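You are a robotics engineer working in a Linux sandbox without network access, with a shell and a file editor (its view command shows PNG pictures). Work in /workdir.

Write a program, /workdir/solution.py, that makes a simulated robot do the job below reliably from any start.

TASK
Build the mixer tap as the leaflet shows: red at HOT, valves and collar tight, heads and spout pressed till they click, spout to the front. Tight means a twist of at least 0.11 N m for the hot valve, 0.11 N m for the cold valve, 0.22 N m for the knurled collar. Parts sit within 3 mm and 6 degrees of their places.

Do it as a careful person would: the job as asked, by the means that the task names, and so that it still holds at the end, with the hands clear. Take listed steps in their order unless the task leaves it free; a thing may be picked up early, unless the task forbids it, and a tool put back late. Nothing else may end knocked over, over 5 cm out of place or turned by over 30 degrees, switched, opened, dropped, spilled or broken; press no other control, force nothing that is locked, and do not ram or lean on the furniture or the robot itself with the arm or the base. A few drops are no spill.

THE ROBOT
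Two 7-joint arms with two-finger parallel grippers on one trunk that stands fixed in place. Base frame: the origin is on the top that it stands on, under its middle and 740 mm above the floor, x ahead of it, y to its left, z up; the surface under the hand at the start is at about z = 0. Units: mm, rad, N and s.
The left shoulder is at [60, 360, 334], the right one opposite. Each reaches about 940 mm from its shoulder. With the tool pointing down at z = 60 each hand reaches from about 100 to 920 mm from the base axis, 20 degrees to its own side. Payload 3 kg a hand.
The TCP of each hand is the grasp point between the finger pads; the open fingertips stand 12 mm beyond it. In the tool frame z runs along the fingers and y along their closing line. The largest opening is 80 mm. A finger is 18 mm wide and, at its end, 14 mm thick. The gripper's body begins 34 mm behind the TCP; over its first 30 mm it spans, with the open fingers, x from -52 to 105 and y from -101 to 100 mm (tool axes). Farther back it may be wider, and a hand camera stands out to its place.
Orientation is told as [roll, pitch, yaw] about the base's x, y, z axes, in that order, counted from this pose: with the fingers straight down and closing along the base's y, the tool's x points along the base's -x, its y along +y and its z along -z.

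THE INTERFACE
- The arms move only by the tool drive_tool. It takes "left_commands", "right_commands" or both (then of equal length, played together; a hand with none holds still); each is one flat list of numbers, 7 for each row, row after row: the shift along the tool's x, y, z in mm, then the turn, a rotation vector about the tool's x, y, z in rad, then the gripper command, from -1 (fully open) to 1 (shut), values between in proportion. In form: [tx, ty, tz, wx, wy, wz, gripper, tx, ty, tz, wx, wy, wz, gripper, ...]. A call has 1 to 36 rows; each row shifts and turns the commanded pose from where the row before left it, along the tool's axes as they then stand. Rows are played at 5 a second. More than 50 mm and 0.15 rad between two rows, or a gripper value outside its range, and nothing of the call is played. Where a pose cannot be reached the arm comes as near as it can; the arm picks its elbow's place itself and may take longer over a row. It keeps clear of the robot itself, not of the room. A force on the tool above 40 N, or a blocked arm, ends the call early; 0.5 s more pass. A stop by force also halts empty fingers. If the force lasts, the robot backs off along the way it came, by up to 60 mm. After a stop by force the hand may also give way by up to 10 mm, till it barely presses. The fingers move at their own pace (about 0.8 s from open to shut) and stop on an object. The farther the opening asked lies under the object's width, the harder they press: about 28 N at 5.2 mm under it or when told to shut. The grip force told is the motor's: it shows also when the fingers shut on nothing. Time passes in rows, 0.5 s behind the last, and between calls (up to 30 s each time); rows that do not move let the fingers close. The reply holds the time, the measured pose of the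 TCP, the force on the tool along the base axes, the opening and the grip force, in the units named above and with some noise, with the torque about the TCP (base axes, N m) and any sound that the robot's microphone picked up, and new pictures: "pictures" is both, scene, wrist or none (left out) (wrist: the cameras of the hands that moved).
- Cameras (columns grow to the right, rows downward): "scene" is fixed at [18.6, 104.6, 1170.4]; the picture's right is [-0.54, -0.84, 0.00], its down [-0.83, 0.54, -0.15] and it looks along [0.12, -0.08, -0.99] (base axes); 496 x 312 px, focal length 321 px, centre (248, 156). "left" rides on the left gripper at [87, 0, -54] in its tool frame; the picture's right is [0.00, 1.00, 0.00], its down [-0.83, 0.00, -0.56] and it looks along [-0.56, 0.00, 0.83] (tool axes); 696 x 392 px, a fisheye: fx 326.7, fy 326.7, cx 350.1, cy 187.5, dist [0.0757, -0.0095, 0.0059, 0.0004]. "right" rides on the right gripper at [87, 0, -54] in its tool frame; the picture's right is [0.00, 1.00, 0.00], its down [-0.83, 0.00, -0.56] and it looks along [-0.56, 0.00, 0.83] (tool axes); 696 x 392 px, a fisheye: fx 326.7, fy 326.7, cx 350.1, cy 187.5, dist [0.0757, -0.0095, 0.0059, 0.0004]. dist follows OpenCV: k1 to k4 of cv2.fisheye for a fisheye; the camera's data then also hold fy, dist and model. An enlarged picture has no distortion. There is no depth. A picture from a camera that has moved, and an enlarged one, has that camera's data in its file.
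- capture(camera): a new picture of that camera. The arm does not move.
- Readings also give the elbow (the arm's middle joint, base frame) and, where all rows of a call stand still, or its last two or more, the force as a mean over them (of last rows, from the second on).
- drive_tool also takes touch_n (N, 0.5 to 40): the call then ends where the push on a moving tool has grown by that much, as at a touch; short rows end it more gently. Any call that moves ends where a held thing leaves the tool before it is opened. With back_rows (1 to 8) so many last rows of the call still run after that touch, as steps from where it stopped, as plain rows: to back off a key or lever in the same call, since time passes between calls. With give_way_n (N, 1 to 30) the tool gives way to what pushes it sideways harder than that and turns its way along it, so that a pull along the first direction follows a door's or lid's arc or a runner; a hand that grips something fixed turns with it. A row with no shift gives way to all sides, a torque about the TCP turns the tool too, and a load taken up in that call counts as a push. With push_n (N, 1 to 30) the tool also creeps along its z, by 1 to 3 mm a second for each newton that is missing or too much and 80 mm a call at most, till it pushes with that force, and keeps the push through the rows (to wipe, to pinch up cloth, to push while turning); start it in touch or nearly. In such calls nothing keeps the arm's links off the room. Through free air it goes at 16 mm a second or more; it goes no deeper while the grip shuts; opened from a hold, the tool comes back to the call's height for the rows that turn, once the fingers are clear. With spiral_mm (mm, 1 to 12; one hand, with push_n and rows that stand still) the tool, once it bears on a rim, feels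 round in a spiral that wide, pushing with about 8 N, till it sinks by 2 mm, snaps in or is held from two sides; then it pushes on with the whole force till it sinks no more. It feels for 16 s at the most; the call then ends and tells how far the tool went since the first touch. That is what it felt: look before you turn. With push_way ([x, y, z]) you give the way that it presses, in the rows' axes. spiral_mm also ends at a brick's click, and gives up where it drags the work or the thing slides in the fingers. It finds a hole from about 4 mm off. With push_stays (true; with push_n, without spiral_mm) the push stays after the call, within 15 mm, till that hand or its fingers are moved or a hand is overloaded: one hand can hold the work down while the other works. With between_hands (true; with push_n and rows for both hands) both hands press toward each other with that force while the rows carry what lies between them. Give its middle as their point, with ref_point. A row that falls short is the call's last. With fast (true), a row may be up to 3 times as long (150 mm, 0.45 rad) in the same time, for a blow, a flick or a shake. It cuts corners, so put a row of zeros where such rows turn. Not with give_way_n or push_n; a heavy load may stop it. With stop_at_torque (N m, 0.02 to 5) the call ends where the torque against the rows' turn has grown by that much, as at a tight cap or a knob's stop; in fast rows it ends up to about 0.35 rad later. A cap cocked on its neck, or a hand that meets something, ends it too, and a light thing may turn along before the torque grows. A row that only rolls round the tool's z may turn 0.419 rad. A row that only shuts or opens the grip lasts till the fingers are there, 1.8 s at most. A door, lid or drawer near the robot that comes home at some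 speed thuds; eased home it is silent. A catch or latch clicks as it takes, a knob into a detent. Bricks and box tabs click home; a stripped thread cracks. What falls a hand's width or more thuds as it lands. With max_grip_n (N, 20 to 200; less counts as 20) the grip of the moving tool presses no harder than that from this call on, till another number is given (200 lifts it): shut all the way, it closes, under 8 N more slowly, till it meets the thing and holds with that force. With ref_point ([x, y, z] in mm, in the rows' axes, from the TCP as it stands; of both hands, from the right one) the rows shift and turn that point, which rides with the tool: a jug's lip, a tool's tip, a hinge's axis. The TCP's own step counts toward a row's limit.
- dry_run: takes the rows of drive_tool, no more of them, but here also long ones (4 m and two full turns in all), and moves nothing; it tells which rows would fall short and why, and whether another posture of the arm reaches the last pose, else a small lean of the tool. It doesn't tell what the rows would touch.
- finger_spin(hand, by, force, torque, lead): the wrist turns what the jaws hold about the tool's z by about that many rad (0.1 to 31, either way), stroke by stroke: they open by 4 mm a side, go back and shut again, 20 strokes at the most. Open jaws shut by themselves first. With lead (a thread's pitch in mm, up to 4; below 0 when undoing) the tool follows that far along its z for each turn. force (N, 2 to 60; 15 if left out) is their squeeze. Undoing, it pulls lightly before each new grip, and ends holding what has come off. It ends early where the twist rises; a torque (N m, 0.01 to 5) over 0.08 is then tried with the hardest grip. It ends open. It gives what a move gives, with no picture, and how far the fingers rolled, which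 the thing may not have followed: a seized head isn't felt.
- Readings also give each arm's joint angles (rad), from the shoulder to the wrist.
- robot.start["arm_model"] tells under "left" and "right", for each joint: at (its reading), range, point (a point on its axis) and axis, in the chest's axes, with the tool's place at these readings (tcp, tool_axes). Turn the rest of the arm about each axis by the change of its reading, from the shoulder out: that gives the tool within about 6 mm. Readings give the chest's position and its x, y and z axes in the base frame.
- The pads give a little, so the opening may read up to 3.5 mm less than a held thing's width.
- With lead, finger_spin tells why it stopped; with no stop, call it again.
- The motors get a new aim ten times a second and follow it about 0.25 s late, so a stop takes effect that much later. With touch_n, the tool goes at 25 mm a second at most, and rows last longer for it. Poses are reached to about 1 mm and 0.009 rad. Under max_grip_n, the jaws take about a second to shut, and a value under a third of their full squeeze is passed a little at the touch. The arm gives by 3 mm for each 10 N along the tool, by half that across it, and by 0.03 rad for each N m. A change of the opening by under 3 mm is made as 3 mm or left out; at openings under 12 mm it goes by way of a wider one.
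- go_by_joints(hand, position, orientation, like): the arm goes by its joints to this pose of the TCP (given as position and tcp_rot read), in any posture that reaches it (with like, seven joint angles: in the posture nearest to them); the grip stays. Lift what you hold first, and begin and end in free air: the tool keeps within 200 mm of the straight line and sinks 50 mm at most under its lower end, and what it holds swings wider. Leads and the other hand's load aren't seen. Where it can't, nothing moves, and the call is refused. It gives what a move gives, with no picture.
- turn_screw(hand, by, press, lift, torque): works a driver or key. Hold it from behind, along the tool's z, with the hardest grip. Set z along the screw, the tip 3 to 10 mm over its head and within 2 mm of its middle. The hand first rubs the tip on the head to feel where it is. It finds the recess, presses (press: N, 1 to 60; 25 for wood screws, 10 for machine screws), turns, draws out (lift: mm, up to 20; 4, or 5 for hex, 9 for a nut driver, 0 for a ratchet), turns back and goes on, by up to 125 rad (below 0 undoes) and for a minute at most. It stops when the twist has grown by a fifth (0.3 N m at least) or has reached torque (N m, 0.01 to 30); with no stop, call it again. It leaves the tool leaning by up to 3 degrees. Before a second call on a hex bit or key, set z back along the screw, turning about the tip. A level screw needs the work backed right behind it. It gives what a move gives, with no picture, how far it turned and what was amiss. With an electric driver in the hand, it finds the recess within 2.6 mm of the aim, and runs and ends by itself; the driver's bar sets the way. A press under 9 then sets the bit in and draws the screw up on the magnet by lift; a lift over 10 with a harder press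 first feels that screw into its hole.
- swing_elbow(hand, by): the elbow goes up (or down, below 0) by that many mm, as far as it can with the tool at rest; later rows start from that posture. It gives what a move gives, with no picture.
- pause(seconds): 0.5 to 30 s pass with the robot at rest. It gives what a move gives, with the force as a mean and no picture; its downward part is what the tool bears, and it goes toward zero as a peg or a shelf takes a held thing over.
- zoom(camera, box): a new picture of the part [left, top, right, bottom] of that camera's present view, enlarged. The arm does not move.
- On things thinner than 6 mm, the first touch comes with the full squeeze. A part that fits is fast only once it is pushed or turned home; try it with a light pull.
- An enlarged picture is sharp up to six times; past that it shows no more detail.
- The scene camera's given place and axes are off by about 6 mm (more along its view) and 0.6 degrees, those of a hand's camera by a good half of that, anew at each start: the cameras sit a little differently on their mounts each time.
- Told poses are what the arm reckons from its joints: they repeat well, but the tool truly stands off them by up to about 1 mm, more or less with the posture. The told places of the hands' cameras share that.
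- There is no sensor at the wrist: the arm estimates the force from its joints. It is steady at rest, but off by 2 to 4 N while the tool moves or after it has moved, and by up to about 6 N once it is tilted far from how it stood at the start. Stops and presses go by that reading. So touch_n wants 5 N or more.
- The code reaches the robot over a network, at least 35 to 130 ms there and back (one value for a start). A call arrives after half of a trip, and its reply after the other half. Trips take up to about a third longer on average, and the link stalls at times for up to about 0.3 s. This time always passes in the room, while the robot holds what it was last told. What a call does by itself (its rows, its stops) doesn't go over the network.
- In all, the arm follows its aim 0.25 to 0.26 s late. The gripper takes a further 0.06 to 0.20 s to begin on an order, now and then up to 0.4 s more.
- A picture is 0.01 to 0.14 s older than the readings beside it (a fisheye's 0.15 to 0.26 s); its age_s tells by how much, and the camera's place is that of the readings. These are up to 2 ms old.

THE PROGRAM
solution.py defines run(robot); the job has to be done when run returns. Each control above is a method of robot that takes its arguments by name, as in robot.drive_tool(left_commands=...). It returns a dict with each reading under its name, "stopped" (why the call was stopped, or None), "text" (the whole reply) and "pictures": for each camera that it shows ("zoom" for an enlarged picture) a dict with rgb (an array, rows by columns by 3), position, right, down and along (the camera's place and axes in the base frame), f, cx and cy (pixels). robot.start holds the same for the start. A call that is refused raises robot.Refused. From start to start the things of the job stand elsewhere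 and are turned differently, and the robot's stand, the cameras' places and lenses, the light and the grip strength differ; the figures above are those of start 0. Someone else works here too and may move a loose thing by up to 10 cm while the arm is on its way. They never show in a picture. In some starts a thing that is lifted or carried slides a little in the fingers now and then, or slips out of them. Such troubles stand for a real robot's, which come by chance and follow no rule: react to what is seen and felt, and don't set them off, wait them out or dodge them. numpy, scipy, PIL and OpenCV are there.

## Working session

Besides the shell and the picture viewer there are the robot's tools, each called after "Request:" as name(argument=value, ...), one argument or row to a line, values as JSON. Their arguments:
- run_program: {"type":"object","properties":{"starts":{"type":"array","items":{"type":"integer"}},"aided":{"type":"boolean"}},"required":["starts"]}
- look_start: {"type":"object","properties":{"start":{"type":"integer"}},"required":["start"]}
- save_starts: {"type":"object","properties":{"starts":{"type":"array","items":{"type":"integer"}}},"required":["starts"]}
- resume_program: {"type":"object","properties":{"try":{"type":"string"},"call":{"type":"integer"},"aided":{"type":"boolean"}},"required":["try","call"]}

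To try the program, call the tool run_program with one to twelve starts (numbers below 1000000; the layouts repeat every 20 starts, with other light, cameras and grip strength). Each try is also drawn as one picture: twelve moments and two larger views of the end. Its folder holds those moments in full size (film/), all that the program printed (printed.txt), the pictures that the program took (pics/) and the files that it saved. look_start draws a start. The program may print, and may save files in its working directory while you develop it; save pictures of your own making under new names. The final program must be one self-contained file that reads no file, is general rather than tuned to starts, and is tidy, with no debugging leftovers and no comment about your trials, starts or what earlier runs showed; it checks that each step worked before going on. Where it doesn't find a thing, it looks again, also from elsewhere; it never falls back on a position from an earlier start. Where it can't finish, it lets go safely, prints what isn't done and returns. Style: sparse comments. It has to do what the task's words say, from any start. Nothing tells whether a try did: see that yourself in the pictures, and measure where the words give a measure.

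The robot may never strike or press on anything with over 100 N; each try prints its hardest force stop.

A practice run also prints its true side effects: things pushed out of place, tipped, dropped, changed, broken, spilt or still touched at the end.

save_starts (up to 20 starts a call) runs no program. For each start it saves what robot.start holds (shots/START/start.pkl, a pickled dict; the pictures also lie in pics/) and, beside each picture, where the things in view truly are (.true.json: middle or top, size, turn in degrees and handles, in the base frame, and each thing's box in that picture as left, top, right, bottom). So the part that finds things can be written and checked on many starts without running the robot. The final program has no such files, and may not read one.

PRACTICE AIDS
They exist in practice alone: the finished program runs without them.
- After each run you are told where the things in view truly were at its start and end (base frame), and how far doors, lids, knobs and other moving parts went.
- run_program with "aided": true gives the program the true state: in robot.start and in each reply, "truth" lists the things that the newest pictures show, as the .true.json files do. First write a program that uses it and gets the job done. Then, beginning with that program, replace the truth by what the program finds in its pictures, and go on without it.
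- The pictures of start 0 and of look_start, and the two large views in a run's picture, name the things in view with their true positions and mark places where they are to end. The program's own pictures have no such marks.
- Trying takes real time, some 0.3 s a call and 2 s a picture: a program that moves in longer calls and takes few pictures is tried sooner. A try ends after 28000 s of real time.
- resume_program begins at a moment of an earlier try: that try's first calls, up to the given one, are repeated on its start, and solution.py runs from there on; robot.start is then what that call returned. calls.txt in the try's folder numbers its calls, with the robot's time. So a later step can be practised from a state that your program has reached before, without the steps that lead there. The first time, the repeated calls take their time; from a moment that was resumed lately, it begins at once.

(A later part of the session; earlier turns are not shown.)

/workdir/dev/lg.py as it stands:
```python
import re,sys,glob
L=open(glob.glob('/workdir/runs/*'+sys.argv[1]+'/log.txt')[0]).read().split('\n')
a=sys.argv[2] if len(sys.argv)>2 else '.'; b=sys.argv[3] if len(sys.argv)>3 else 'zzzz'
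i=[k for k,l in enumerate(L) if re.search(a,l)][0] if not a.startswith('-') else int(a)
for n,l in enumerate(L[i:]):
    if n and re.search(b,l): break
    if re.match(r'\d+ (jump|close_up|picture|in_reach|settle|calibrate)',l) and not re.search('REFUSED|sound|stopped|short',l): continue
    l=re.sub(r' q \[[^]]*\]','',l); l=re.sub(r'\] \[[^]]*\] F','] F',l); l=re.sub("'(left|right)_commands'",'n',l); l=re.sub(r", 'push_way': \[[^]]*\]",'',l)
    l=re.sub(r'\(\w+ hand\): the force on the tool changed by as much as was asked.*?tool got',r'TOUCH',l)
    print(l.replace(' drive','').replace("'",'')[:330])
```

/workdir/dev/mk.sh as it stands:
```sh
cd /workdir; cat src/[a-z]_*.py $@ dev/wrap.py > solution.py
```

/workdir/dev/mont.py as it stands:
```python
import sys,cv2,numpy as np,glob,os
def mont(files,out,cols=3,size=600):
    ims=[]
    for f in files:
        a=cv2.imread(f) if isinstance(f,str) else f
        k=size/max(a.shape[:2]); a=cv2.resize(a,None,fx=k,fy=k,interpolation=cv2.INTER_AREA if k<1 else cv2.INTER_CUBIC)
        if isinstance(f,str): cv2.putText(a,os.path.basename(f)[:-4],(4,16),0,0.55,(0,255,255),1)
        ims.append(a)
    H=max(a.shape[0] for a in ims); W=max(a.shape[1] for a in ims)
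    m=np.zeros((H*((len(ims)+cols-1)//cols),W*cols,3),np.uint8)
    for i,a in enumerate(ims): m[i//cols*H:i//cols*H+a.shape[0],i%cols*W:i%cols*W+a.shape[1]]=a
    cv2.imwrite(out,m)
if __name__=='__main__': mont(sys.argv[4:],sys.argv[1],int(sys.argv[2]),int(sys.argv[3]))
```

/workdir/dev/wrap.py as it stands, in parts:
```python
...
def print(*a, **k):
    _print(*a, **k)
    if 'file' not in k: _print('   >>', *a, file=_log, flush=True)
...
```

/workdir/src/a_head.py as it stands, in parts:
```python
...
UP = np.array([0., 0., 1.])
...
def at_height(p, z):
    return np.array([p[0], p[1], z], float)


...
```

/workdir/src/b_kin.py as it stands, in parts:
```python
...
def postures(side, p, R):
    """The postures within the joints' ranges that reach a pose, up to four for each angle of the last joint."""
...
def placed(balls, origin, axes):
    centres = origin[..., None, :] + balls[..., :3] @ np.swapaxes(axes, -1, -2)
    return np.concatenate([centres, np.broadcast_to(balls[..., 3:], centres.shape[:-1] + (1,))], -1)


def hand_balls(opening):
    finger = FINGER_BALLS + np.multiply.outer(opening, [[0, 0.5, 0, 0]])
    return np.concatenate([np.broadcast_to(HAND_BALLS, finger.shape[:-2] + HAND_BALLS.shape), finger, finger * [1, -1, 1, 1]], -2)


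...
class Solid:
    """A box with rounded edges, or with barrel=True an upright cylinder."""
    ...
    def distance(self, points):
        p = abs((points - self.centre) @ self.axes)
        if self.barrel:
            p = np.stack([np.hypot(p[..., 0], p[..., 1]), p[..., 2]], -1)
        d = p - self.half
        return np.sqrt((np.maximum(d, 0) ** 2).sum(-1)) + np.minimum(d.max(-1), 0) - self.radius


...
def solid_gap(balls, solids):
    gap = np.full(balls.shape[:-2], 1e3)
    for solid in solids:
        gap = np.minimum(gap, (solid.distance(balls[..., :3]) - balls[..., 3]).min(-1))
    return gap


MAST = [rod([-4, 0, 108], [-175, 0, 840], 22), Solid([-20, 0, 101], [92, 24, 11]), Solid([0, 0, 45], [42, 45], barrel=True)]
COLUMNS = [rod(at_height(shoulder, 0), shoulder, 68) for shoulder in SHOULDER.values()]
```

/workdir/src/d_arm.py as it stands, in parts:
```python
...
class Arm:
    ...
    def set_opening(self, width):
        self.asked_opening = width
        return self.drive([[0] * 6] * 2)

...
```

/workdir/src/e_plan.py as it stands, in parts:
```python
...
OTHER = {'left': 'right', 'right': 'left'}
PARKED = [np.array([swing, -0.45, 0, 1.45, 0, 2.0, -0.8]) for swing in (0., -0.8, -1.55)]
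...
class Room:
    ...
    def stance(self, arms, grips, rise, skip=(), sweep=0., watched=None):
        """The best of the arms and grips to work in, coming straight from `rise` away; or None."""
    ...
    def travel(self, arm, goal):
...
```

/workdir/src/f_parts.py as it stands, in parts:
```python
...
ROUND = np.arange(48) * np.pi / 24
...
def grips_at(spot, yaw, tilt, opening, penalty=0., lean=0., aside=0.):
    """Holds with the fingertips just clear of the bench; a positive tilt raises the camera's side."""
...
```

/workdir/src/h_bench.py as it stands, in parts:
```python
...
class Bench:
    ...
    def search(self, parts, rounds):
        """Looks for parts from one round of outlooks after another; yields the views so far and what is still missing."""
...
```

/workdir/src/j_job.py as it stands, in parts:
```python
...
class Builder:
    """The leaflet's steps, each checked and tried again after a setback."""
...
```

View /workdir/tmp/a.png

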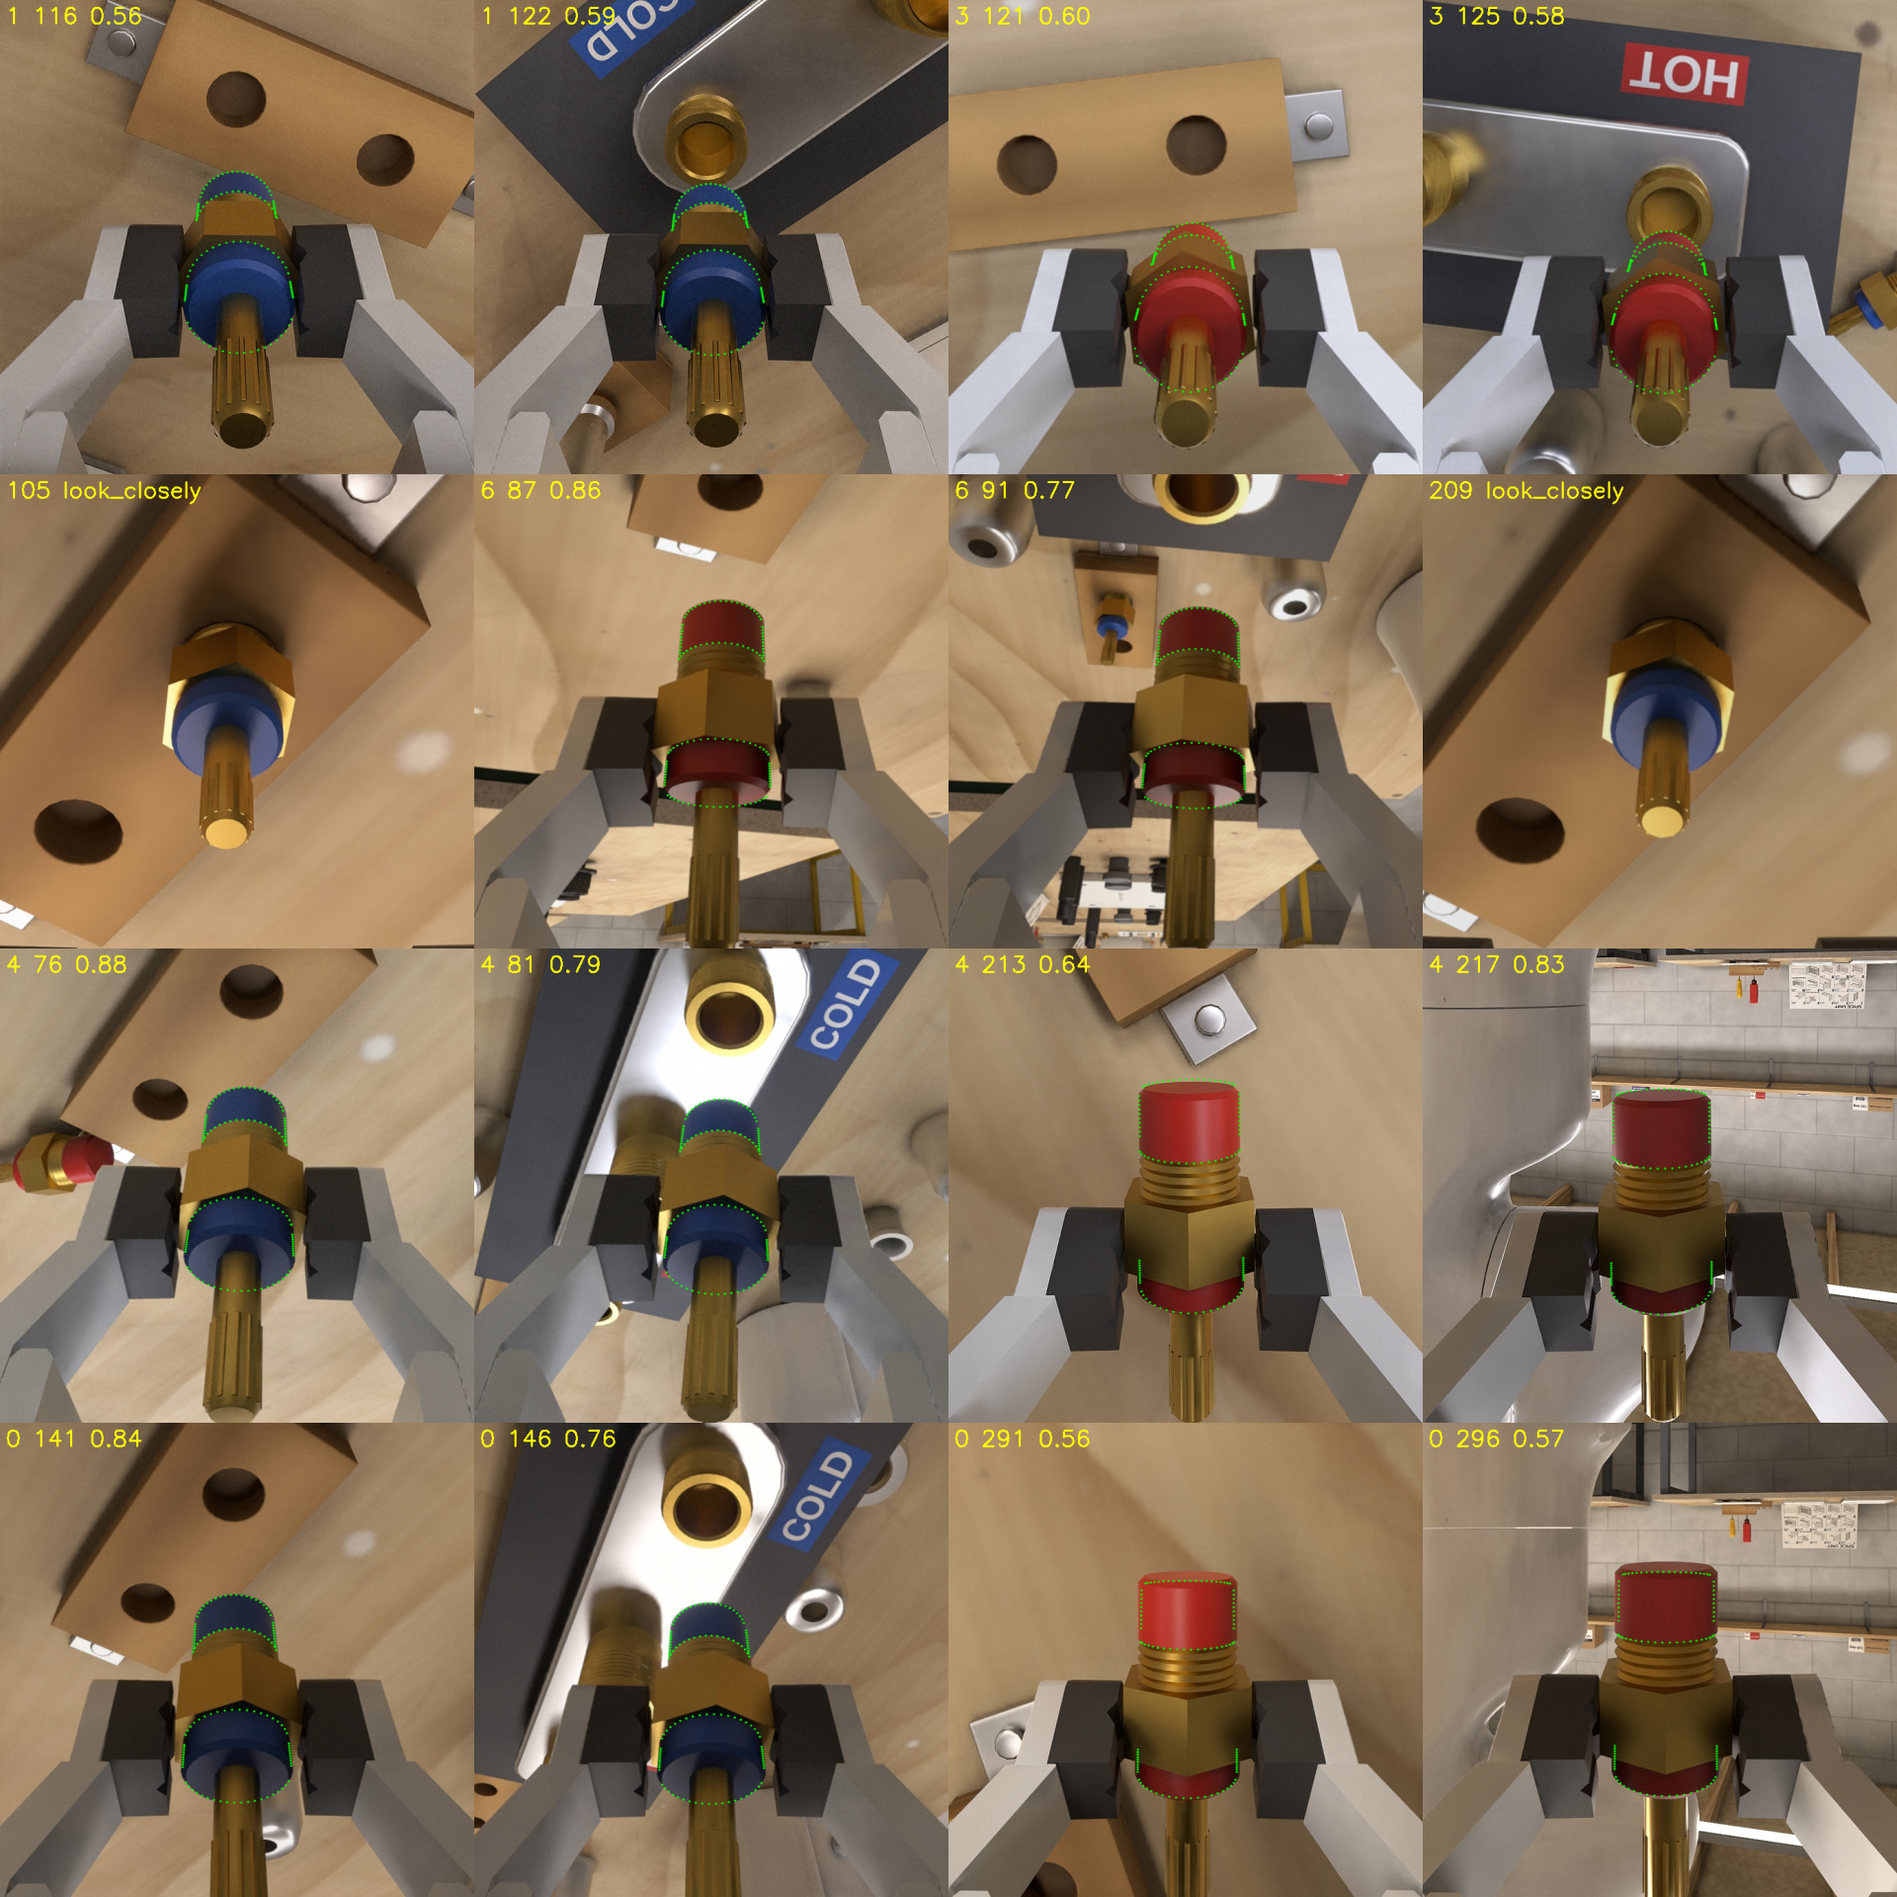

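```bash
cd /workdir && for s in 7 9 10 12; do echo "--- $s"; grep -B3 'SETBACK' runs/025_start$s/log.txt | grep -v close_up | cut -c1-520; done
```

```text
--- 7
   # look cold shroud 0.99 [148.24 252.62   0.  ] [-2.44  0.74  0.  ] [ 1. -0.  0.] [0. 0. 1.]
370 line<reach<descend drive r  614.0 [157.7, 251.7, 102.0] [0.0, 0.302, -0.133] F [0.4, 1.4, -0.7] Tz 0.04 w 54.7 q [1.35 0.56 0.   1.91 0.44 0.75 1.15]
371 in_reach<descend<take dry_r r  right hand would fall short: row 1, 2 (row 1: the arm would meet the robot's body; short by 9.0 mm and 0.0 rad; no clear posture reaches the last pose from here; it does with the tool turned by [0.401, 0.314, -0.105] rad about the base axes)
   # SETBACK the right arm falls short
--
   # look cold shroud 0.97 [148.68 251.99   0.  ] [ 0.44 -0.63  0.  ] [1.   0.01 0.  ] [0. 0. 1.]
379 line<reach<descend drive r  626.5 [152.8, 243.4, 102.3] [-0.007, -0.304, 1.967] F [-2.1, -0.3, -2.8] Tz -0.04 w 54.7 q [ 1.08  0.5   0.32  2.17  0.07  0.24 -0.68]
380 in_reach<descend<take dry_r r  right hand would fall short: row 2 (row 2: the arm would meet the robot's body; short by 26.0 mm and 0.0 rad; no clear posture reaches the last pose from here; it does with the tool turned by [-0.105, 0.227, 0.07] rad about the base axes)
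   # SETBACK the right arm falls short
--
   # look cold shroud 0.99 [148.35 251.92   0.  ] [-0.33 -0.07  0.  ] [1. 0. 0.] [0. 0. 1.]
385 line<reach<descend drive r  640.8 [150.3, 248.6, 104.9] [0.002, -0.108, 2.143] F [0.9, -0.6, -1.4] Tz -0.06 w 48.7 q [ 1.4   0.5   0.01  2.03  0.13  0.54 -0.84]
386 in_reach<descend<take dry_r r  right hand would fall short: row 1, 2 (row 1: the arm would meet the robot's body; short by 31.0 mm and 0.0 rad; no clear posture reaches the last pose from here; it does with the tool turned by [0.227, 0.14, 0.0] rad about the base axes)
   # SETBACK the right arm falls short
--- 9
   # look hot shroud 0.99 [187.68 247.45   0.  ] [-0.76  1.44  0.  ] [ 1.   -0.01  0.  ] [0. 0. 1.]
371 line<reach<descend drive r  586.3 [188.1, 246.9, 103.3] [0.002, 0.0, -0.004] F [0.5, -1.5, -0.1] Tz 0.04 w 54.0 q [ 0.9   0.6   0.48  1.94 -0.41  0.7   1.63]
372 in_reach<descend<take dry_r r  right hand would fall short: row 1, 2 (row 1: the arm would meet the robot's body; short by 22.0 mm and 0.0 rad; no clear posture reaches the last pose from here; it does with the tool turned by [0.0, 0.262, 0.0] rad about the base axes)
   # SETBACK the right arm falls short
--
   # look hot shroud 1.0 [187.89 247.65   0.  ] [0.21 0.2  0.  ] [ 1.   -0.01  0.  ] [0. 0. 1.]
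377 line<reach<descend drive r  596.6 [187.6, 247.6, 103.3] [0.002, 0.0, 0.005] F [0.9, -1.7, 0.3] Tz 0.05 w 54.0 q [ 0.9   0.6   0.48  1.93 -0.42  0.7   1.62]
378 in_reach<descend<take dry_r r  right hand would fall short: row 1, 2 (row 1: the arm would meet the robot's body; short by 23.0 mm and 0.0 rad; no clear posture reaches the last pose from here; it does with the tool turned by [0.0, 0.262, 0.0] rad about the base axes)
   # SETBACK the right arm falls short
--
   # look hot shroud 0.91 [188.14 247.14   0.  ] [ 0.25 -0.51  0.  ] [ 1. -0.  0.] [0. 0. 1.]
387 line<reach<descend drive l  622.7 [184.7, 246.4, 106.0] [0.021, -0.099, 0.019] F [0.2, 1.3, 0.5] Tz -0.16 w 49.5 q [ 1.31 -0.11 -0.23  2.97  2.68 -0.28 -1.58]
388 in_reach<descend<take dry_r l  left hand would fall short: row 1, 2 (row 1: the arm would meet the robot's body; short by 33.0 mm and 0.0 rad; no clear posture reaches the last pose from here; it does with the tool turned by [0.0, 0.262, 0.0] rad about the base axes)
   # SETBACK the left arm falls short
--- 10
   # look collar 0.69 [  84.89 -203.87    0.  ] [ 0.45 -0.55  0.  ] [1.  0.1 0. ] [0. 0. 1.]
599 line<reach<descend drive l  879.1 [84.8, -203.1, 84.4] [0.005, 0.002, -2.262] F [-2.1, 2.1, 0.4] Tz 0.12 w 57.1 q [ 1.51  0.45  0.02  2.17 -0.03  0.52 -0.71]
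600 in_reach<descend<take dry_r l  left hand would fall short: row 2 (row 2: the arm would meet the robot's body; short by 18.0 mm and 0.0 rad; no clear posture reaches the last pose from here; it does with the tool turned by [-0.175, -0.209, 0.0] rad about the base axes)
   # SETBACK the left arm falls short
--- 12
   # look bush 0.71 [103.89 209.67   0.  ] [0.69 1.16 0.  ] [ 1. -0.  0.] [0. 0. 1.]
453 line<reach<descend drive r  757.0 [103.0, 208.3, 95.3] [0.003, -0.007, 2.232] F [-1.1, -0.3, -0.5] Tz 0.16 w 45.0 q [ 2.07  0.52 -0.56  2.13  0.5   0.62 -1.08]
454 in_reach<descend<take dry_r r  right hand would fall short: row 1 (row 1: the arm would meet the robot's body; short by 34.0 mm and 0.0 rad; no clear posture reaches the last pose from here; it does with the tool turned by [0.157, -0.209, 0.0] rad about the base axes)
   # SETBACK the right arm falls short
--
   # look bush 0.72 [104.11 209.5    0.  ] [ 0.22 -0.18  0.  ] [ 1. -0.  0.] [0. 0. 1.]
460 line<reach<descend drive r  765.4 [104.1, 209.1, 93.4] [0.0, 0.0, 2.485] F [-0.8, -2.0, 0.5] Tz 0.13 w 45.0 q [ 1.4   0.45  0.09  2.14 -0.07  0.56 -0.94]
461 in_reach<descend<take dry_r r  right hand would fall short: row 1, 2 (row 1: the arm would meet the robot's body; short by 20.0 mm and 0.0 rad; no clear posture reaches the last pose from here; it does with the tool turned by [0.209, -0.157, 0.0] rad about the base axes)
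   # SETBACK the right arm falls short
--
472 line<reach<descend drive r  776.6 [104.1, 209.7, 94.1] [0.0, -0.004, 1.964] F [-1.5, 1.2, -0.5] Tz 0.04 w 45.0 q [ 1.51  0.44 -0.01  2.14  0.02  0.55 -0.48]
473 in_reach<descend<take dry_r r  every row is in reach
474 line<descend<take drive r {'right_commands': 14, 'touch_n': 10} 778.9 [104.4, 209.9, 79.7] [0.0, -0.004, 1.964] F [-0.6, 0.0, -0.3] Tz 0.19 w 45.0 q [ 2.02  0.55 -0.51  2.12  0.49  0.58 -0.8 ] right hand out of reach, approached as far as the arm can: row 4 (row 4: the arm would meet the robot's body; short by 5.0 mm and 0.0 rad)
   # SETBACK the right hand met something
```

```bash
cd /workdir && python dev/lg.py 025_start2 '===== spout' | cut -c1-300; echo; python dev/lg.py 025_start0 '===== bush' | cut -c1-260; python dev/lg.py 025_start4 '===== hot valve' 'felt' | cut -c1-260
```

```text
   # ===== spout -0.2
728 set_opening<take<fetch r  1123.2 [66.9, -691.7, 739.1] F [-1.4, -0.9, -1.2] Tz 0.03 w 45.4
   # look spout 0.9 [ 380.93 -250.29    3.  ] [ 2.93 -0.29  0.  ] [-1.    0.   -0.04] [-0.04  0.    1.  ]
737 line<reach<descend r  1140.2 [424.6, -154.3, 195.1] F [-1.6, -1.0, 1.0] Tz 0.1 w 45.4
739 line<descend<take r {n: 24, touch_n: 10} 1145.5 [373.9, -249.9, 149.4] F [-0.1, -0.5, -0.8] Tz 0.07 w 45.4
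742 set_opening<take<fetch r  1148.3 [375.3, -249.5, 148.5] F [1.5, -0.7, -0.6] Tz 0.12 w 22.0
743 line<reach<take r  1149.4 [374.9, -251.5, 149.4] F [1.4, -4.1, 1.0] Tz 0.1 w 22.0 stopped in row 3 (right hand): the force on the tool passed its limit at 45 N (the readings are from after the stop); the commanded pose is now the measured one
   # SETBACK the right hand was held up
745 line<withdraw<back_off r  1152.4 [381.3, -243.3, 150.7] F [-1.6, -1.6, -4.5] Tz 0.03 w 21.8 stopped in row 5 (right hand): the force on the tool passed its limit at 49 N (the readings are from after the stop); the commanded pose is now the measured one
746 jump<travel<take_up go_by r  1153.4 [381.4, -238.5, 154.0] F [-1.4, -4.8, -0.8] Tz -0.14 w 21.7 stopped (right hand): the force on the tool passed its limit at 46 N (the readings are from after the stop); the commanded pose is now the measured one
   # SETBACK the right arm was stopped on its way
748 jump<travel<take_up go_by r  1155.9 [382.4, -230.4, 159.0] F [-1.7, -0.9, -0.5] Tz -0.02 w 0.0 stopped (right hand): the force on the tool passed its limit at 54 N (the readings are from after the stop); the commanded pose is now the measured one
   # SETBACK the spout slipped out of the fingers
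   >> Stopped: the spout slipped out of the fingers. Not fitted: spout.
749 set_opening<back_off<finish r  1157.1 [382.4, -230.4, 159.0] F [-1.7, -1.0, -0.4] Tz -0.02 w 14.0
   # cpu 56.97


   # ===== bush -0.3
551 set_opening<take<fetch r  819.7 [272.7, 10.6, 197.9] F [-1.9, -2.0, 1.3] Tz -0.37 w 45.0
   # look bush 0.76 [124.17 191.39   0.  ] [-0.61 -2.56  0.  ] [1. 0. 0.] [0. 0. 1.]
560 line<reach<descend r  834.2 [124.4, 191.5, 93.5] F [1.2, -1.2, 0.4] Tz 0.07 w 45.0
562 line<descend<take r {n: 13, touch_n: 10} 837.4 [124.5, 191.4, 28.6] F [-0.6, -0.9, 0.9] Tz -0.09 w 45.0
563 set_opening<take<fetch r  838.5 [124.4, 191.6, 28.6] F [-0.5, -0.8, 1.1] Tz -0.08 w 29.5
564 line<reach<take r  839.7 [124.7, 191.1, 46.6] F [0.2, -0.7, -0.2] Tz -0.28 w 29.5
565 line<withdraw<take r  841.4 [123.8, 192.1, 94.4] F [-0.7, -1.1, 0.7] Tz -0.19 w 29.5
   # hold 0.85 [-0.46  0.02  0.19] [-0.06 -0.33  0.01] TRUE off [ 0.1 -0.1 -0. ] tilt 0 vs 0
   # hold 0.86 [-0.16 -0.01  0.01] [-0.05 -0.25  0.01] TRUE off [0.5 0.1 0.4] tilt 0 vs 0
   # aim 0.87 [274.86 100.06   0.  ] [ 0.86 -1.94  0.  ]
575 line<reach<descend r  849.6 [274.4, 101.5, 208.6] F [-1.0, -0.7, 1.2] Tz -0.03 w 29.5
577 line<descend<insert r {n: 13, touch_n: 10} 852.8 [274.6, 101.0, 145.6] F [-1.0, -0.4, 0.6] Tz -0.19 w 29.5
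582 line<insert r {n: 11, touch_n: 6} 857.5 [274.1, 102.5, 140.7] F [-1.1, -0.9, -0.4] Tz 0.2 w 29.5 stopped in row 6 TOUCH
   # foot [274.02 102.51 112.1 ]
583 push_down<insert r {n: 10, push_n: 10, spiral_mm: 4} 864.7 [276.2, 98.4, 129.3] F [-1.0, 0.6, 2.4] Tz 0.13 w 29.2 the right tool went since the first touch: [1.8, -4.5, -11.4] stopped in row 10 (right hand): it sank and bears again, or is held from two sid
   # foot [276.21  98.52 100.7 ]
   # SETBACK the bush did not go home
584 line<withdraw<back_off r  867.0 [274.5, 102.0, 188.8] F [-0.1, -0.9, 0.4] Tz -0.22 w 29.2
   # hold 0.48 [-3.67 -0.34  2.03] [ 0.35 -2.1   0.17] TRUE off [-1.1 -0.4 -0.7] tilt 6 vs 0
   # aim 0.87 [274.65  99.89   0.  ] [ 0.65 -2.11  0.  ]
590 line<reach<descend r  871.1 [273.6, 102.2, 208.6] F [-0.7, -0.9, 0.8] Tz -0.2 w 29.2
592 line<descend<insert r {n: 13, touch_n: 10} 874.4 [273.5, 102.2, 146.5] F [-0.3, -0.2, 0.8] Tz -0.19 w 29.2
597 line<insert r {n: 11, touch_n: 6} 879.1 [274.5, 102.7, 139.4] F [-1.6, -0.6, 1.2] Tz 0.04 w 29.2 stopped in row 6 TOUCH
   # foot [274.39 102.65 110.8 ]
598 push_down<insert r {n: 10, push_n: 10, spiral_mm: 4} 890.5 [274.0, 98.6, 124.0] F [0.5, -0.6, 0.4] Tz 0.07 w 29.2 the right tool went since the first touch: [-0.4, -4.0, -15.4] stopped in row 10 (right hand): it sank and bears again, or is held from two si
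   # foot [274.33  98.64  95.4 ]
   # foot [274.33  98.64  95.4 ]
599 set_opening<let_go<insert r  891.8 [274.0, 98.6, 123.9] F [0.7, -0.6, -0.6] Tz 0.08 w 45.2
600 line<withdraw<let_go r  894.2 [274.0, 102.1, 188.1] F [-0.8, -0.9, 0.9] Tz -0.23 w 45.2
601 set_opening<stand_over r  895.6 [274.0, 102.2, 188.5] F [-1.0, -1.0, 1.0] Tz -0.22 w 41.2
603 set_opening<feel_height<confirm_home r  898.1 [274.1, 102.5, 186.4] F [-0.7, -0.4, 1.7] Tz -0.05 w 0.0
604 line<reach<descend r  898.9 [273.4, 101.7, 186.4] F [-1.0, -0.1, 1.2] Tz -0.12 w 0.0
606 line<descend<feel_height r {n: 1, touch_n: 10} 899.6 [274.2, 101.9, 186.2] F [0.2, -0.3, 2.2] Tz -0.06 w 0.0
607 line<feel_height<confirm_home r {n: 32, touch_n: 7} 906.8 [274.9, 102.0, 127.7] F [0.5, -0.7, 1.5] Tz -0.12 w 0.0 stopped in row 32 TOUCH
608 line<withdraw<feel_height r  909.0 [273.1, 101.4, 186.0] F [-0.2, -2.0, 0.0] Tz -0.22 w 0.0
   # felt bush 90.7
   # DONE bush [274.  102.   90.7] ([275.0, 100.0, 103.0], 59.0, 0, [90.0, 115.0])
611 set_opening<back_off r  911.4 [273.0, 101.4, 185.6] F [-0.1, -1.8, -0.1] Tz -0.23 w 14.0
   # ===== collar None
   # move_out collar -3.68
612 set_opening<take<move_out l  924.9 [67.0, 691.6, 737.9] F [0.6, 1.1, 1.1] Tz -0.14 w 56.5
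   # look collar 0.47 [193.01   5.74   0.  ] [0.17 0.39 0.  ] [0.99 0.14 0.  ] [0. 0. 1.]
   # SETBACK no room at the collar
   # ===== collar None
   # move_out collar None
   # SETBACK no hand can get at the collar
   # ===== collar None
   # move_out collar -3.64
621 set_opening<take<move_out r  964.0 [391.8, -359.3, 738.8] F [-0.3, -0.7, 1.1] Tz -0.08 w 58.2
   # look collar 0.53 [192.81   5.22   0.  ] [-0.2  -0.52  0.  ] [0.97 0.23 0.  ] [0. 0. 1.]
630 line<reach<descend r  979.5 [169.0, 17.8, 90.7] F [-1.0, -1.4, 0.7] Tz -0.17 w 58.2
632 line<descend<take r {n: 13, touch_n: 10} 982.7 [186.2, 7.8, 28.5] F [-1.9, -1.0, 1.5] Tz -0.15 w 58.2
633 set_opening<take<move_out r  984.2 [186.2, 9.3, 29.6] F [-1.1, -0.5, 4.8] Tz -0.13 w 9.0
634 line<reach<take r  985.3 [186.2, 8.5, 46.0] F [-2.1, -0.6, 1.5] Tz -0.26 w 0.0 stopped in row 3 (right hand): the held thing left the tool; the commanded pose is now the measured one
   # SETBACK the collar slipped out of the fingers
   >> Stopped: the collar slipped out of the fingers. Not fitted: collar, spout.
635 set_opening<back_off<finish r  986.5 [186.3, 8.4, 45.9] F [-2.2, -0.4, 1.5] Tz -0.27 w 14.0
636 line<withdraw<back_off r  988.4 [168.8, 18.6, 91.2] F [-0.8, -1.0, -0.5] Tz -0.42 w 14.0
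   # cpu 83.37

   # ===== hot valve -0.27
196 set_opening<take<fetch l  299.8 [274.5, 11.2, 182.5] F [0.2, 0.7, -3.6] Tz -0.09 w 38.1
   # look hot valve 0.84 [319.36 458.55  11.3 ] [0.23 0.69 0.  ] [ 0.  0. -1.] [0.51 0.86 0.  ]
202 line<reach<descend l  307.3 [348.1, 505.6, 77.2] F [-1.8, 0.3, -1.0] Tz -0.01 w 38.1
204 line<descend<take l {n: 13, touch_n: 10} 310.6 [335.3, 486.4, 17.9] F [-1.3, 0.6, -0.3] Tz 0.12 w 38.1
209 set_opening<take<fetch l  315.1 [335.6, 485.9, 16.9] F [-2.6, -0.6, 0.8] Tz 0.11 w 23.7
210 line<reach<take l  316.3 [335.9, 485.7, 35.1] F [-2.6, -0.2, -0.8] Tz 0.03 w 23.7
211 line<withdraw<take l  318.4 [347.8, 506.6, 77.5] F [-1.0, -1.0, -3.0] Tz -0.14 w 23.7
   # hold 0.64 [ 7.   -0.06 -4.98] [ 0.37 12.6  -0.21] TRUE off [1.2 0.1 2.1] tilt 99 vs 90
   # updated TRUE off [-2.  -0.   1.9] tilt 99 vs 103
   # hold 0.83 [-1.08 -0.05  0.85] [-0.55 -0.9   0.18] TRUE off [-1.5  0.1  2. ] tilt 4 vs 0
   # aim 0.6 [273.82 190.27   0.  ] [-1.06 -0.3   0.  ]
220 line<reach<descend l  329.0 [277.9, 189.3, 200.6] F [0.5, 0.1, -0.1] Tz -0.26 w 23.7
222 line<descend<insert l {n: 13, touch_n: 10} 332.6 [277.9, 189.2, 140.5] F [-0.1, 1.6, 0.4] Tz -0.07 w 23.7
223 line<insert l {n: 10, touch_n: 6} 334.2 [278.0, 189.1, 134.9] F [-0.8, 0.7, 1.6] Tz -0.17 w 23.7 stopped in row 5 TOUCH
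   # foot [273.41 190.17 101.58]
224 push_down<insert l {n: 10, push_n: 10, spiral_mm: 4} 343.1 [283.6, 196.1, 135.0] F [-2.6, 4.4, 9.9] Tz -0.16 w 23.7 the left tool went since the first touch: [5.6, 7.0, 0.1]
   # foot [279.19 197.42 101.66]
   # SETBACK the hot valve did not go home
225 line<withdraw<back_off l  345.1 [279.2, 188.4, 181.7] F [-0.5, -0.2, -0.7] Tz -0.3 w 23.7
   # hold 0.81 [-1.21 -0.3   0.29] [0.17 0.01 0.09] TRUE off [-1.7  0.2  2.1] tilt 3 vs 0
   # aim 0.6 [273.65 190.32   0.  ] [-0.17  0.05  0.  ]
231 line<reach<descend l  349.4 [278.1, 189.2, 200.8] F [0.3, -0.1, -0.9] Tz -0.19 w 23.7
233 line<descend<insert l {n: 13, touch_n: 10} 352.8 [278.1, 189.2, 139.7] F [0.0, 0.2, 2.4] Tz -0.24 w 23.7
234 line<insert l {n: 9, touch_n: 6} 354.5 [278.2, 189.1, 134.5] F [0.8, 1.1, 2.3] Tz -0.24 w 23.7 stopped in row 5 TOUCH
   # foot [273.89 190.3  101.15]
235 push_down<insert l {n: 10, push_n: 10, spiral_mm: 4} 361.9 [281.9, 188.2, 122.1] F [0.8, -0.3, 3.3] Tz -0.18 w 23.7 the left tool went since the first touch: [3.5, -0.9, -12.4] stopped in row 10 (left hand): it sank and bears again, or is held from two sid
   # foot [277.48 189.26  88.75]
   # foot [277.48 189.26  88.75]
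236 set_opening<let_go<insert l  363.1 [281.9, 188.2, 122.0] F [0.8, -0.3, 2.6] Tz -0.2 w 39.7
237 line<withdraw<let_go l  365.4 [278.1, 189.2, 183.6] F [1.7, 0.9, -0.4] Tz -0.19 w 39.7
238 set_opening<stand_over<tighten r  366.8 [391.9, -359.9, 738.8] F [0.5, 0.5, -0.9] Tz -0.09 w 33.6
243 set_opening<feel_height<tighten r  377.3 [273.7, 190.7, 182.6] F [0.8, -0.5, -1.4] Tz -0.11 w 0.0
244 line<reach<descend r  378.1 [273.7, 190.7, 182.6] F [0.8, -0.4, -1.4] Tz -0.1 w 0.0
246 line<descend<feel_height r {n: 1, touch_n: 10} 379.1 [273.0, 189.6, 182.8] F [1.0, -0.2, -1.0] Tz -0.1 w 0.0
248 line<feel_height<tighten r {n: 17, touch_n: 7} 383.4 [273.9, 190.2, 160.3] F [0.9, -0.1, 0.6] Tz -0.09 w 0.0 stopped in row 15 TOUCH
249 line<withdraw<feel_height r  384.6 [273.6, 190.3, 182.7] F [-0.2, -1.0, -2.3] Tz -0.15 w 0.0
```

```bash
cd /workdir && cat > tmp/exp.py <<'EOF'

def _exp_build(self):
    import re
    rng = np.random.default_rng(1); out = []
    self.room.solids = {'unseen': [Solid([600, 0, 0], [450, 1000, 250])]}
    A = self.room.arms
    for side, at, n, box in (('right', [250, 150, 340], 500, ([0, -60], [260, 330])), ('left', [330, 200, 340], 400, ([-20, 20], [280, 380])), ('left', [330, 520, 340], 150, ([60, 380], [280, 680]))):
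        arm = A[side]
        self.room.travel(A[OTHER[side]], PARKED[0]); self.room.travel(A[OTHER[side]], PARKED[2])
        st = self.room.stance([arm], grips_at(np.array(at, float), ROUND[::4], 0, 50), 0 * UP)
        self.room.travel(arm, st.posture); arm.set_opening(50)
        k = 0
        while k < n:
            xy = rng.uniform(*box); g = grips_at(at_height(xy, 250), rng.uniform(-np.pi, np.pi), rng.choice([0, 0, 0.3, -0.3, 0.6]), 50)
            p, R = g.p[0], g.R[0]
            gaps = solid_gap(placed(hand_balls(50), np.array([at_height(p, 250), at_height(p, 15)]), R), MAST + COLUMNS)
            if gaps[0] < 0 or gaps[1] > 70 or not len(postures(side, at_height(p, 30), R)): continue
            k += 1
            rows = [[*((p - arm.p) @ arm.R), *Rotation.from_matrix(arm.R.T @ R).as_rotvec(), -0.25]] + [[*(-7 * UP @ R), 0, 0, 0, -0.25]] * 34
            try: t = self.robot.robot.dry_run(**{side + '_commands': [float(v) for r in rows for v in r]})['text']
            except self.robot.Refused as e: t = 'REFUSED ' + str(e)
            out.append((side, p, R, t))
    _pk.dump(out, open('probe.pkl', 'wb'))
Builder.build = _exp_build
EOF
sh dev/mk.sh tmp/exp.py
```

```text
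(no output)
```

Request:
run_program(
  starts=[7],
  aided=true,
)

```text
start 7: the program ran to its end; ended at 163 s after 1071 calls; force stops 0; side effects: none; picture: runs/026_start7/film.png
truly, at the start (base frame, mm): valve shroud middle [371.0, 166.0, 22.0], turned 5.0 degrees; valve shroud middle [149.0, 253.0, 22.0], turned -2.0 degrees; spout bush middle [110.0, 122.0, 13.0], turned -8.0 degrees; hot valve middle [315.0, 418.0, 33.0], turned -90.0 degrees; hot tap head middle [431.0, -225.0, 16.0], turned -89.0 degrees; cold valve middle [315.0, 363.0, 33.0], turned -90.0 degrees; cold tap head middle [134.0, -128.0, 16.0], turned -127.0 degrees; knurled collar middle [161.0, 11.0, 10.0], turned -90.0 degrees; swan neck spout middle [317.0, -150.0, 115.0], turned -90.0 degrees; leaflet middle [543.0, 196.0, 133.0], turned -86.0 degrees; thread tape reel middle [740.0, -410.0, 8.0], turned -90.0 degrees
truly, at the end (base frame, mm): valve shroud middle [371.0, 166.0, 22.0], turned 5.0 degrees; valve shroud middle [149.0, 253.0, 22.0], turned -2.0 degrees; spout bush middle [110.0, 122.0, 13.0], turned -8.0 degrees; hot valve middle [315.0, 418.0, 33.0], turned -90.0 degrees; hot tap head middle [431.0, -225.0, 16.0], turned -89.0 degrees; cold valve middle [315.0, 363.0, 33.0], turned -90.0 degrees; cold tap head middle [134.0, -128.0, 16.0], turned -127.0 degrees; knurled collar middle [161.0, 11.0, 10.0], turned -90.0 degrees; swan neck spout middle [317.0, -150.0, 115.0], turned -90.0 degrees
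```

```bash
cd /workdir && python - <<'EOF'
import pickle,re,collections
D=pickle.load(open('runs/026_start7/probe.pkl','rb'))
c=collections.Counter()
for s,p,R,t in D:
    m=re.search(r'\(row (\d+): ([^;]*);',t)
    c[s,(m and (min(int(m[1]),2),m[2]))]+=1
for k,v in c.most_common(): print(k,v)
for s,p,R,t in D[:6]: print(t[:400])
EOF
```

```text
('right', None) 204
('left', (1, "the arm would meet the robot's body")) 155
('right', (1, 'the arm would meet the other arm')) 147
('left', (1, 'joint 2, 4 at its end (1 is at the shoulder)')) 134
('right', (2, "the arm would meet the robot's body")) 104
('left', None) 99
('left', (2, 'joint 2, 4 at its end (1 is at the shoulder)')) 66
('left', (2, "the arm would meet the robot's body")) 64
('right', (1, "the arm would meet the robot's body")) 30
('left', (1, 'joint 2, 7 at its end (1 is at the shoulder)')) 20
('right', (2, 'joint 1, 7 at its end (1 is at the shoulder)')) 7
('right', (1, 'joint 1, 7 at its end (1 is at the shoulder)')) 6
('left', (1, 'joint 4 at its end (1 is at the shoulder)')) 4
('left', (1, 'joint 4, 7 at its end (1 is at the shoulder)')) 4
('left', (1, 'joint 2, 4, 7 at its end (1 is at the shoulder)')) 3
('right', (2, "the arm can't take that pose from this posture")) 1
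('right', (2, 'joint 2, 7 at its end (1 is at the shoulder)')) 1
('left', (2, 'joint 2, 7 at its end (1 is at the shoulder)')) 1
right hand would fall short: row 1, 2, 3, 4, 5, 6, 7, 8, 9, 10, 11, 12, 13, 14, 15, 16, 17, 18, 19, 20, 21, 22, 23, 24, 25, 26, 27, 28, 29, 30, 31, 32, 33, 34, 35 (row 1: the arm would meet the other arm; short by 101.0 mm and 0.401 rad; another posture of the arm reaches the last pose)
right hand would fall short: row 1, 2, 3, 4, 5, 6, 7, 8, 9, 10, 11, 12, 13, 14, 15, 16, 17, 18, 19, 20, 21, 22, 23, 24, 25, 26, 27, 28, 29, 30, 31, 32, 33, 34, 35 (row 1: the arm would meet the robot's body; short by 21.0 mm and 0.122 rad; no clear posture reaches the last pose from here; it does with the tool turned by [0.209, 0.035, 0.14] rad about the base axes)
every row is in reach
right hand would fall short: row 8, 9, 10, 11, 12, 13, 14, 15, 16, 17, 18, 19, 20, 21, 22, 23, 24, 25, 26, 27, 28, 29, 30, 31, 32, 33, 34, 35 (row 8: the arm would meet the robot's body; short by 5.0 mm and 0.0 rad; another posture of the arm reaches the last pose)
right hand would fall short: row 4, 7, 8, 9, 10, 11, 12, 13, 14, 15, 16, 17, 18, 19, 20, 21, 22, 23, 24, 25, 26, 27, 28, 29, 30, 31, 32, 33, 34, 35 (row 4: the arm would meet the robot's body; short by 6.0 mm and 0.0 rad; no clear posture reaches the last pose from here)
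every row is in reach
```

```bash
cd /workdir/dev && cat > x3.py <<'EOF'
from lib import *
import re
D=pickle.load(open('../runs/026_start7/probe.pkl','rb'))
H=hand_balls(50); S=MAST+COLUMNS; names=['mast','bar','post','colL','colR']
B=[];F=[];X=[]
for s,p,R,t in D:
    m=re.search(r'\(row (\d+): ([^;]*); short by ([\d.]+)',t)
    if m is None: F+=[(s,at_height(p,z),R) for z in range(12,251,14)]
    else:
        k=int(m[1])
        F+=[(s,at_height(p,250-7*j),R) for j in range(0,k-2,2)]
        if 'another posture' in t: F.append((s,at_height(p,12),R))
        elif 'body' in m[2] and k>1: B.append((s,at_height(p,250-7*(k-1)+float(m[3])),R))
        else: X.append((s,at_height(p,12),R))
def near(p,R):
    b=placed(H,p,R); g=np.array([x.distance(b[:,:3])-b[:,3] for x in S]); i,j=np.unravel_index(g.argmin(),g.shape); return names[i],j,g.min(),b[j]
if __name__=='__main__':
    rows=sorted((near(p,R)[:3]+(s,p.round(),near(p,R)[3].round())) for s,p,R in B)
    for r in rows: print(r[0],H[r[1]],round(r[2]),r[3][0],r[4],r[5][:3])
    import collections; best=collections.defaultdict(lambda:99)
    for s,p,R in F:
        n,j,g,b=near(p,R); best[n,tuple(H[j])]=min(best[n,tuple(H[j])],g)
    for k in sorted(best): 
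        if best[k]<30: print(k[0],np.array(k[1]),round(best[k]))
EOF
python x3.py
```

```text
Traceback (most recent call last):
  File "/workdir/dev/x3.py", line 18, in <module>
    rows=sorted((near(p,R)[:3]+(s,p.round(),near(p,R)[3].round())) for s,p,R in B)
ValueError: The truth value of an array with more than one element is ambiguous. Use a.any() or a.all()
```

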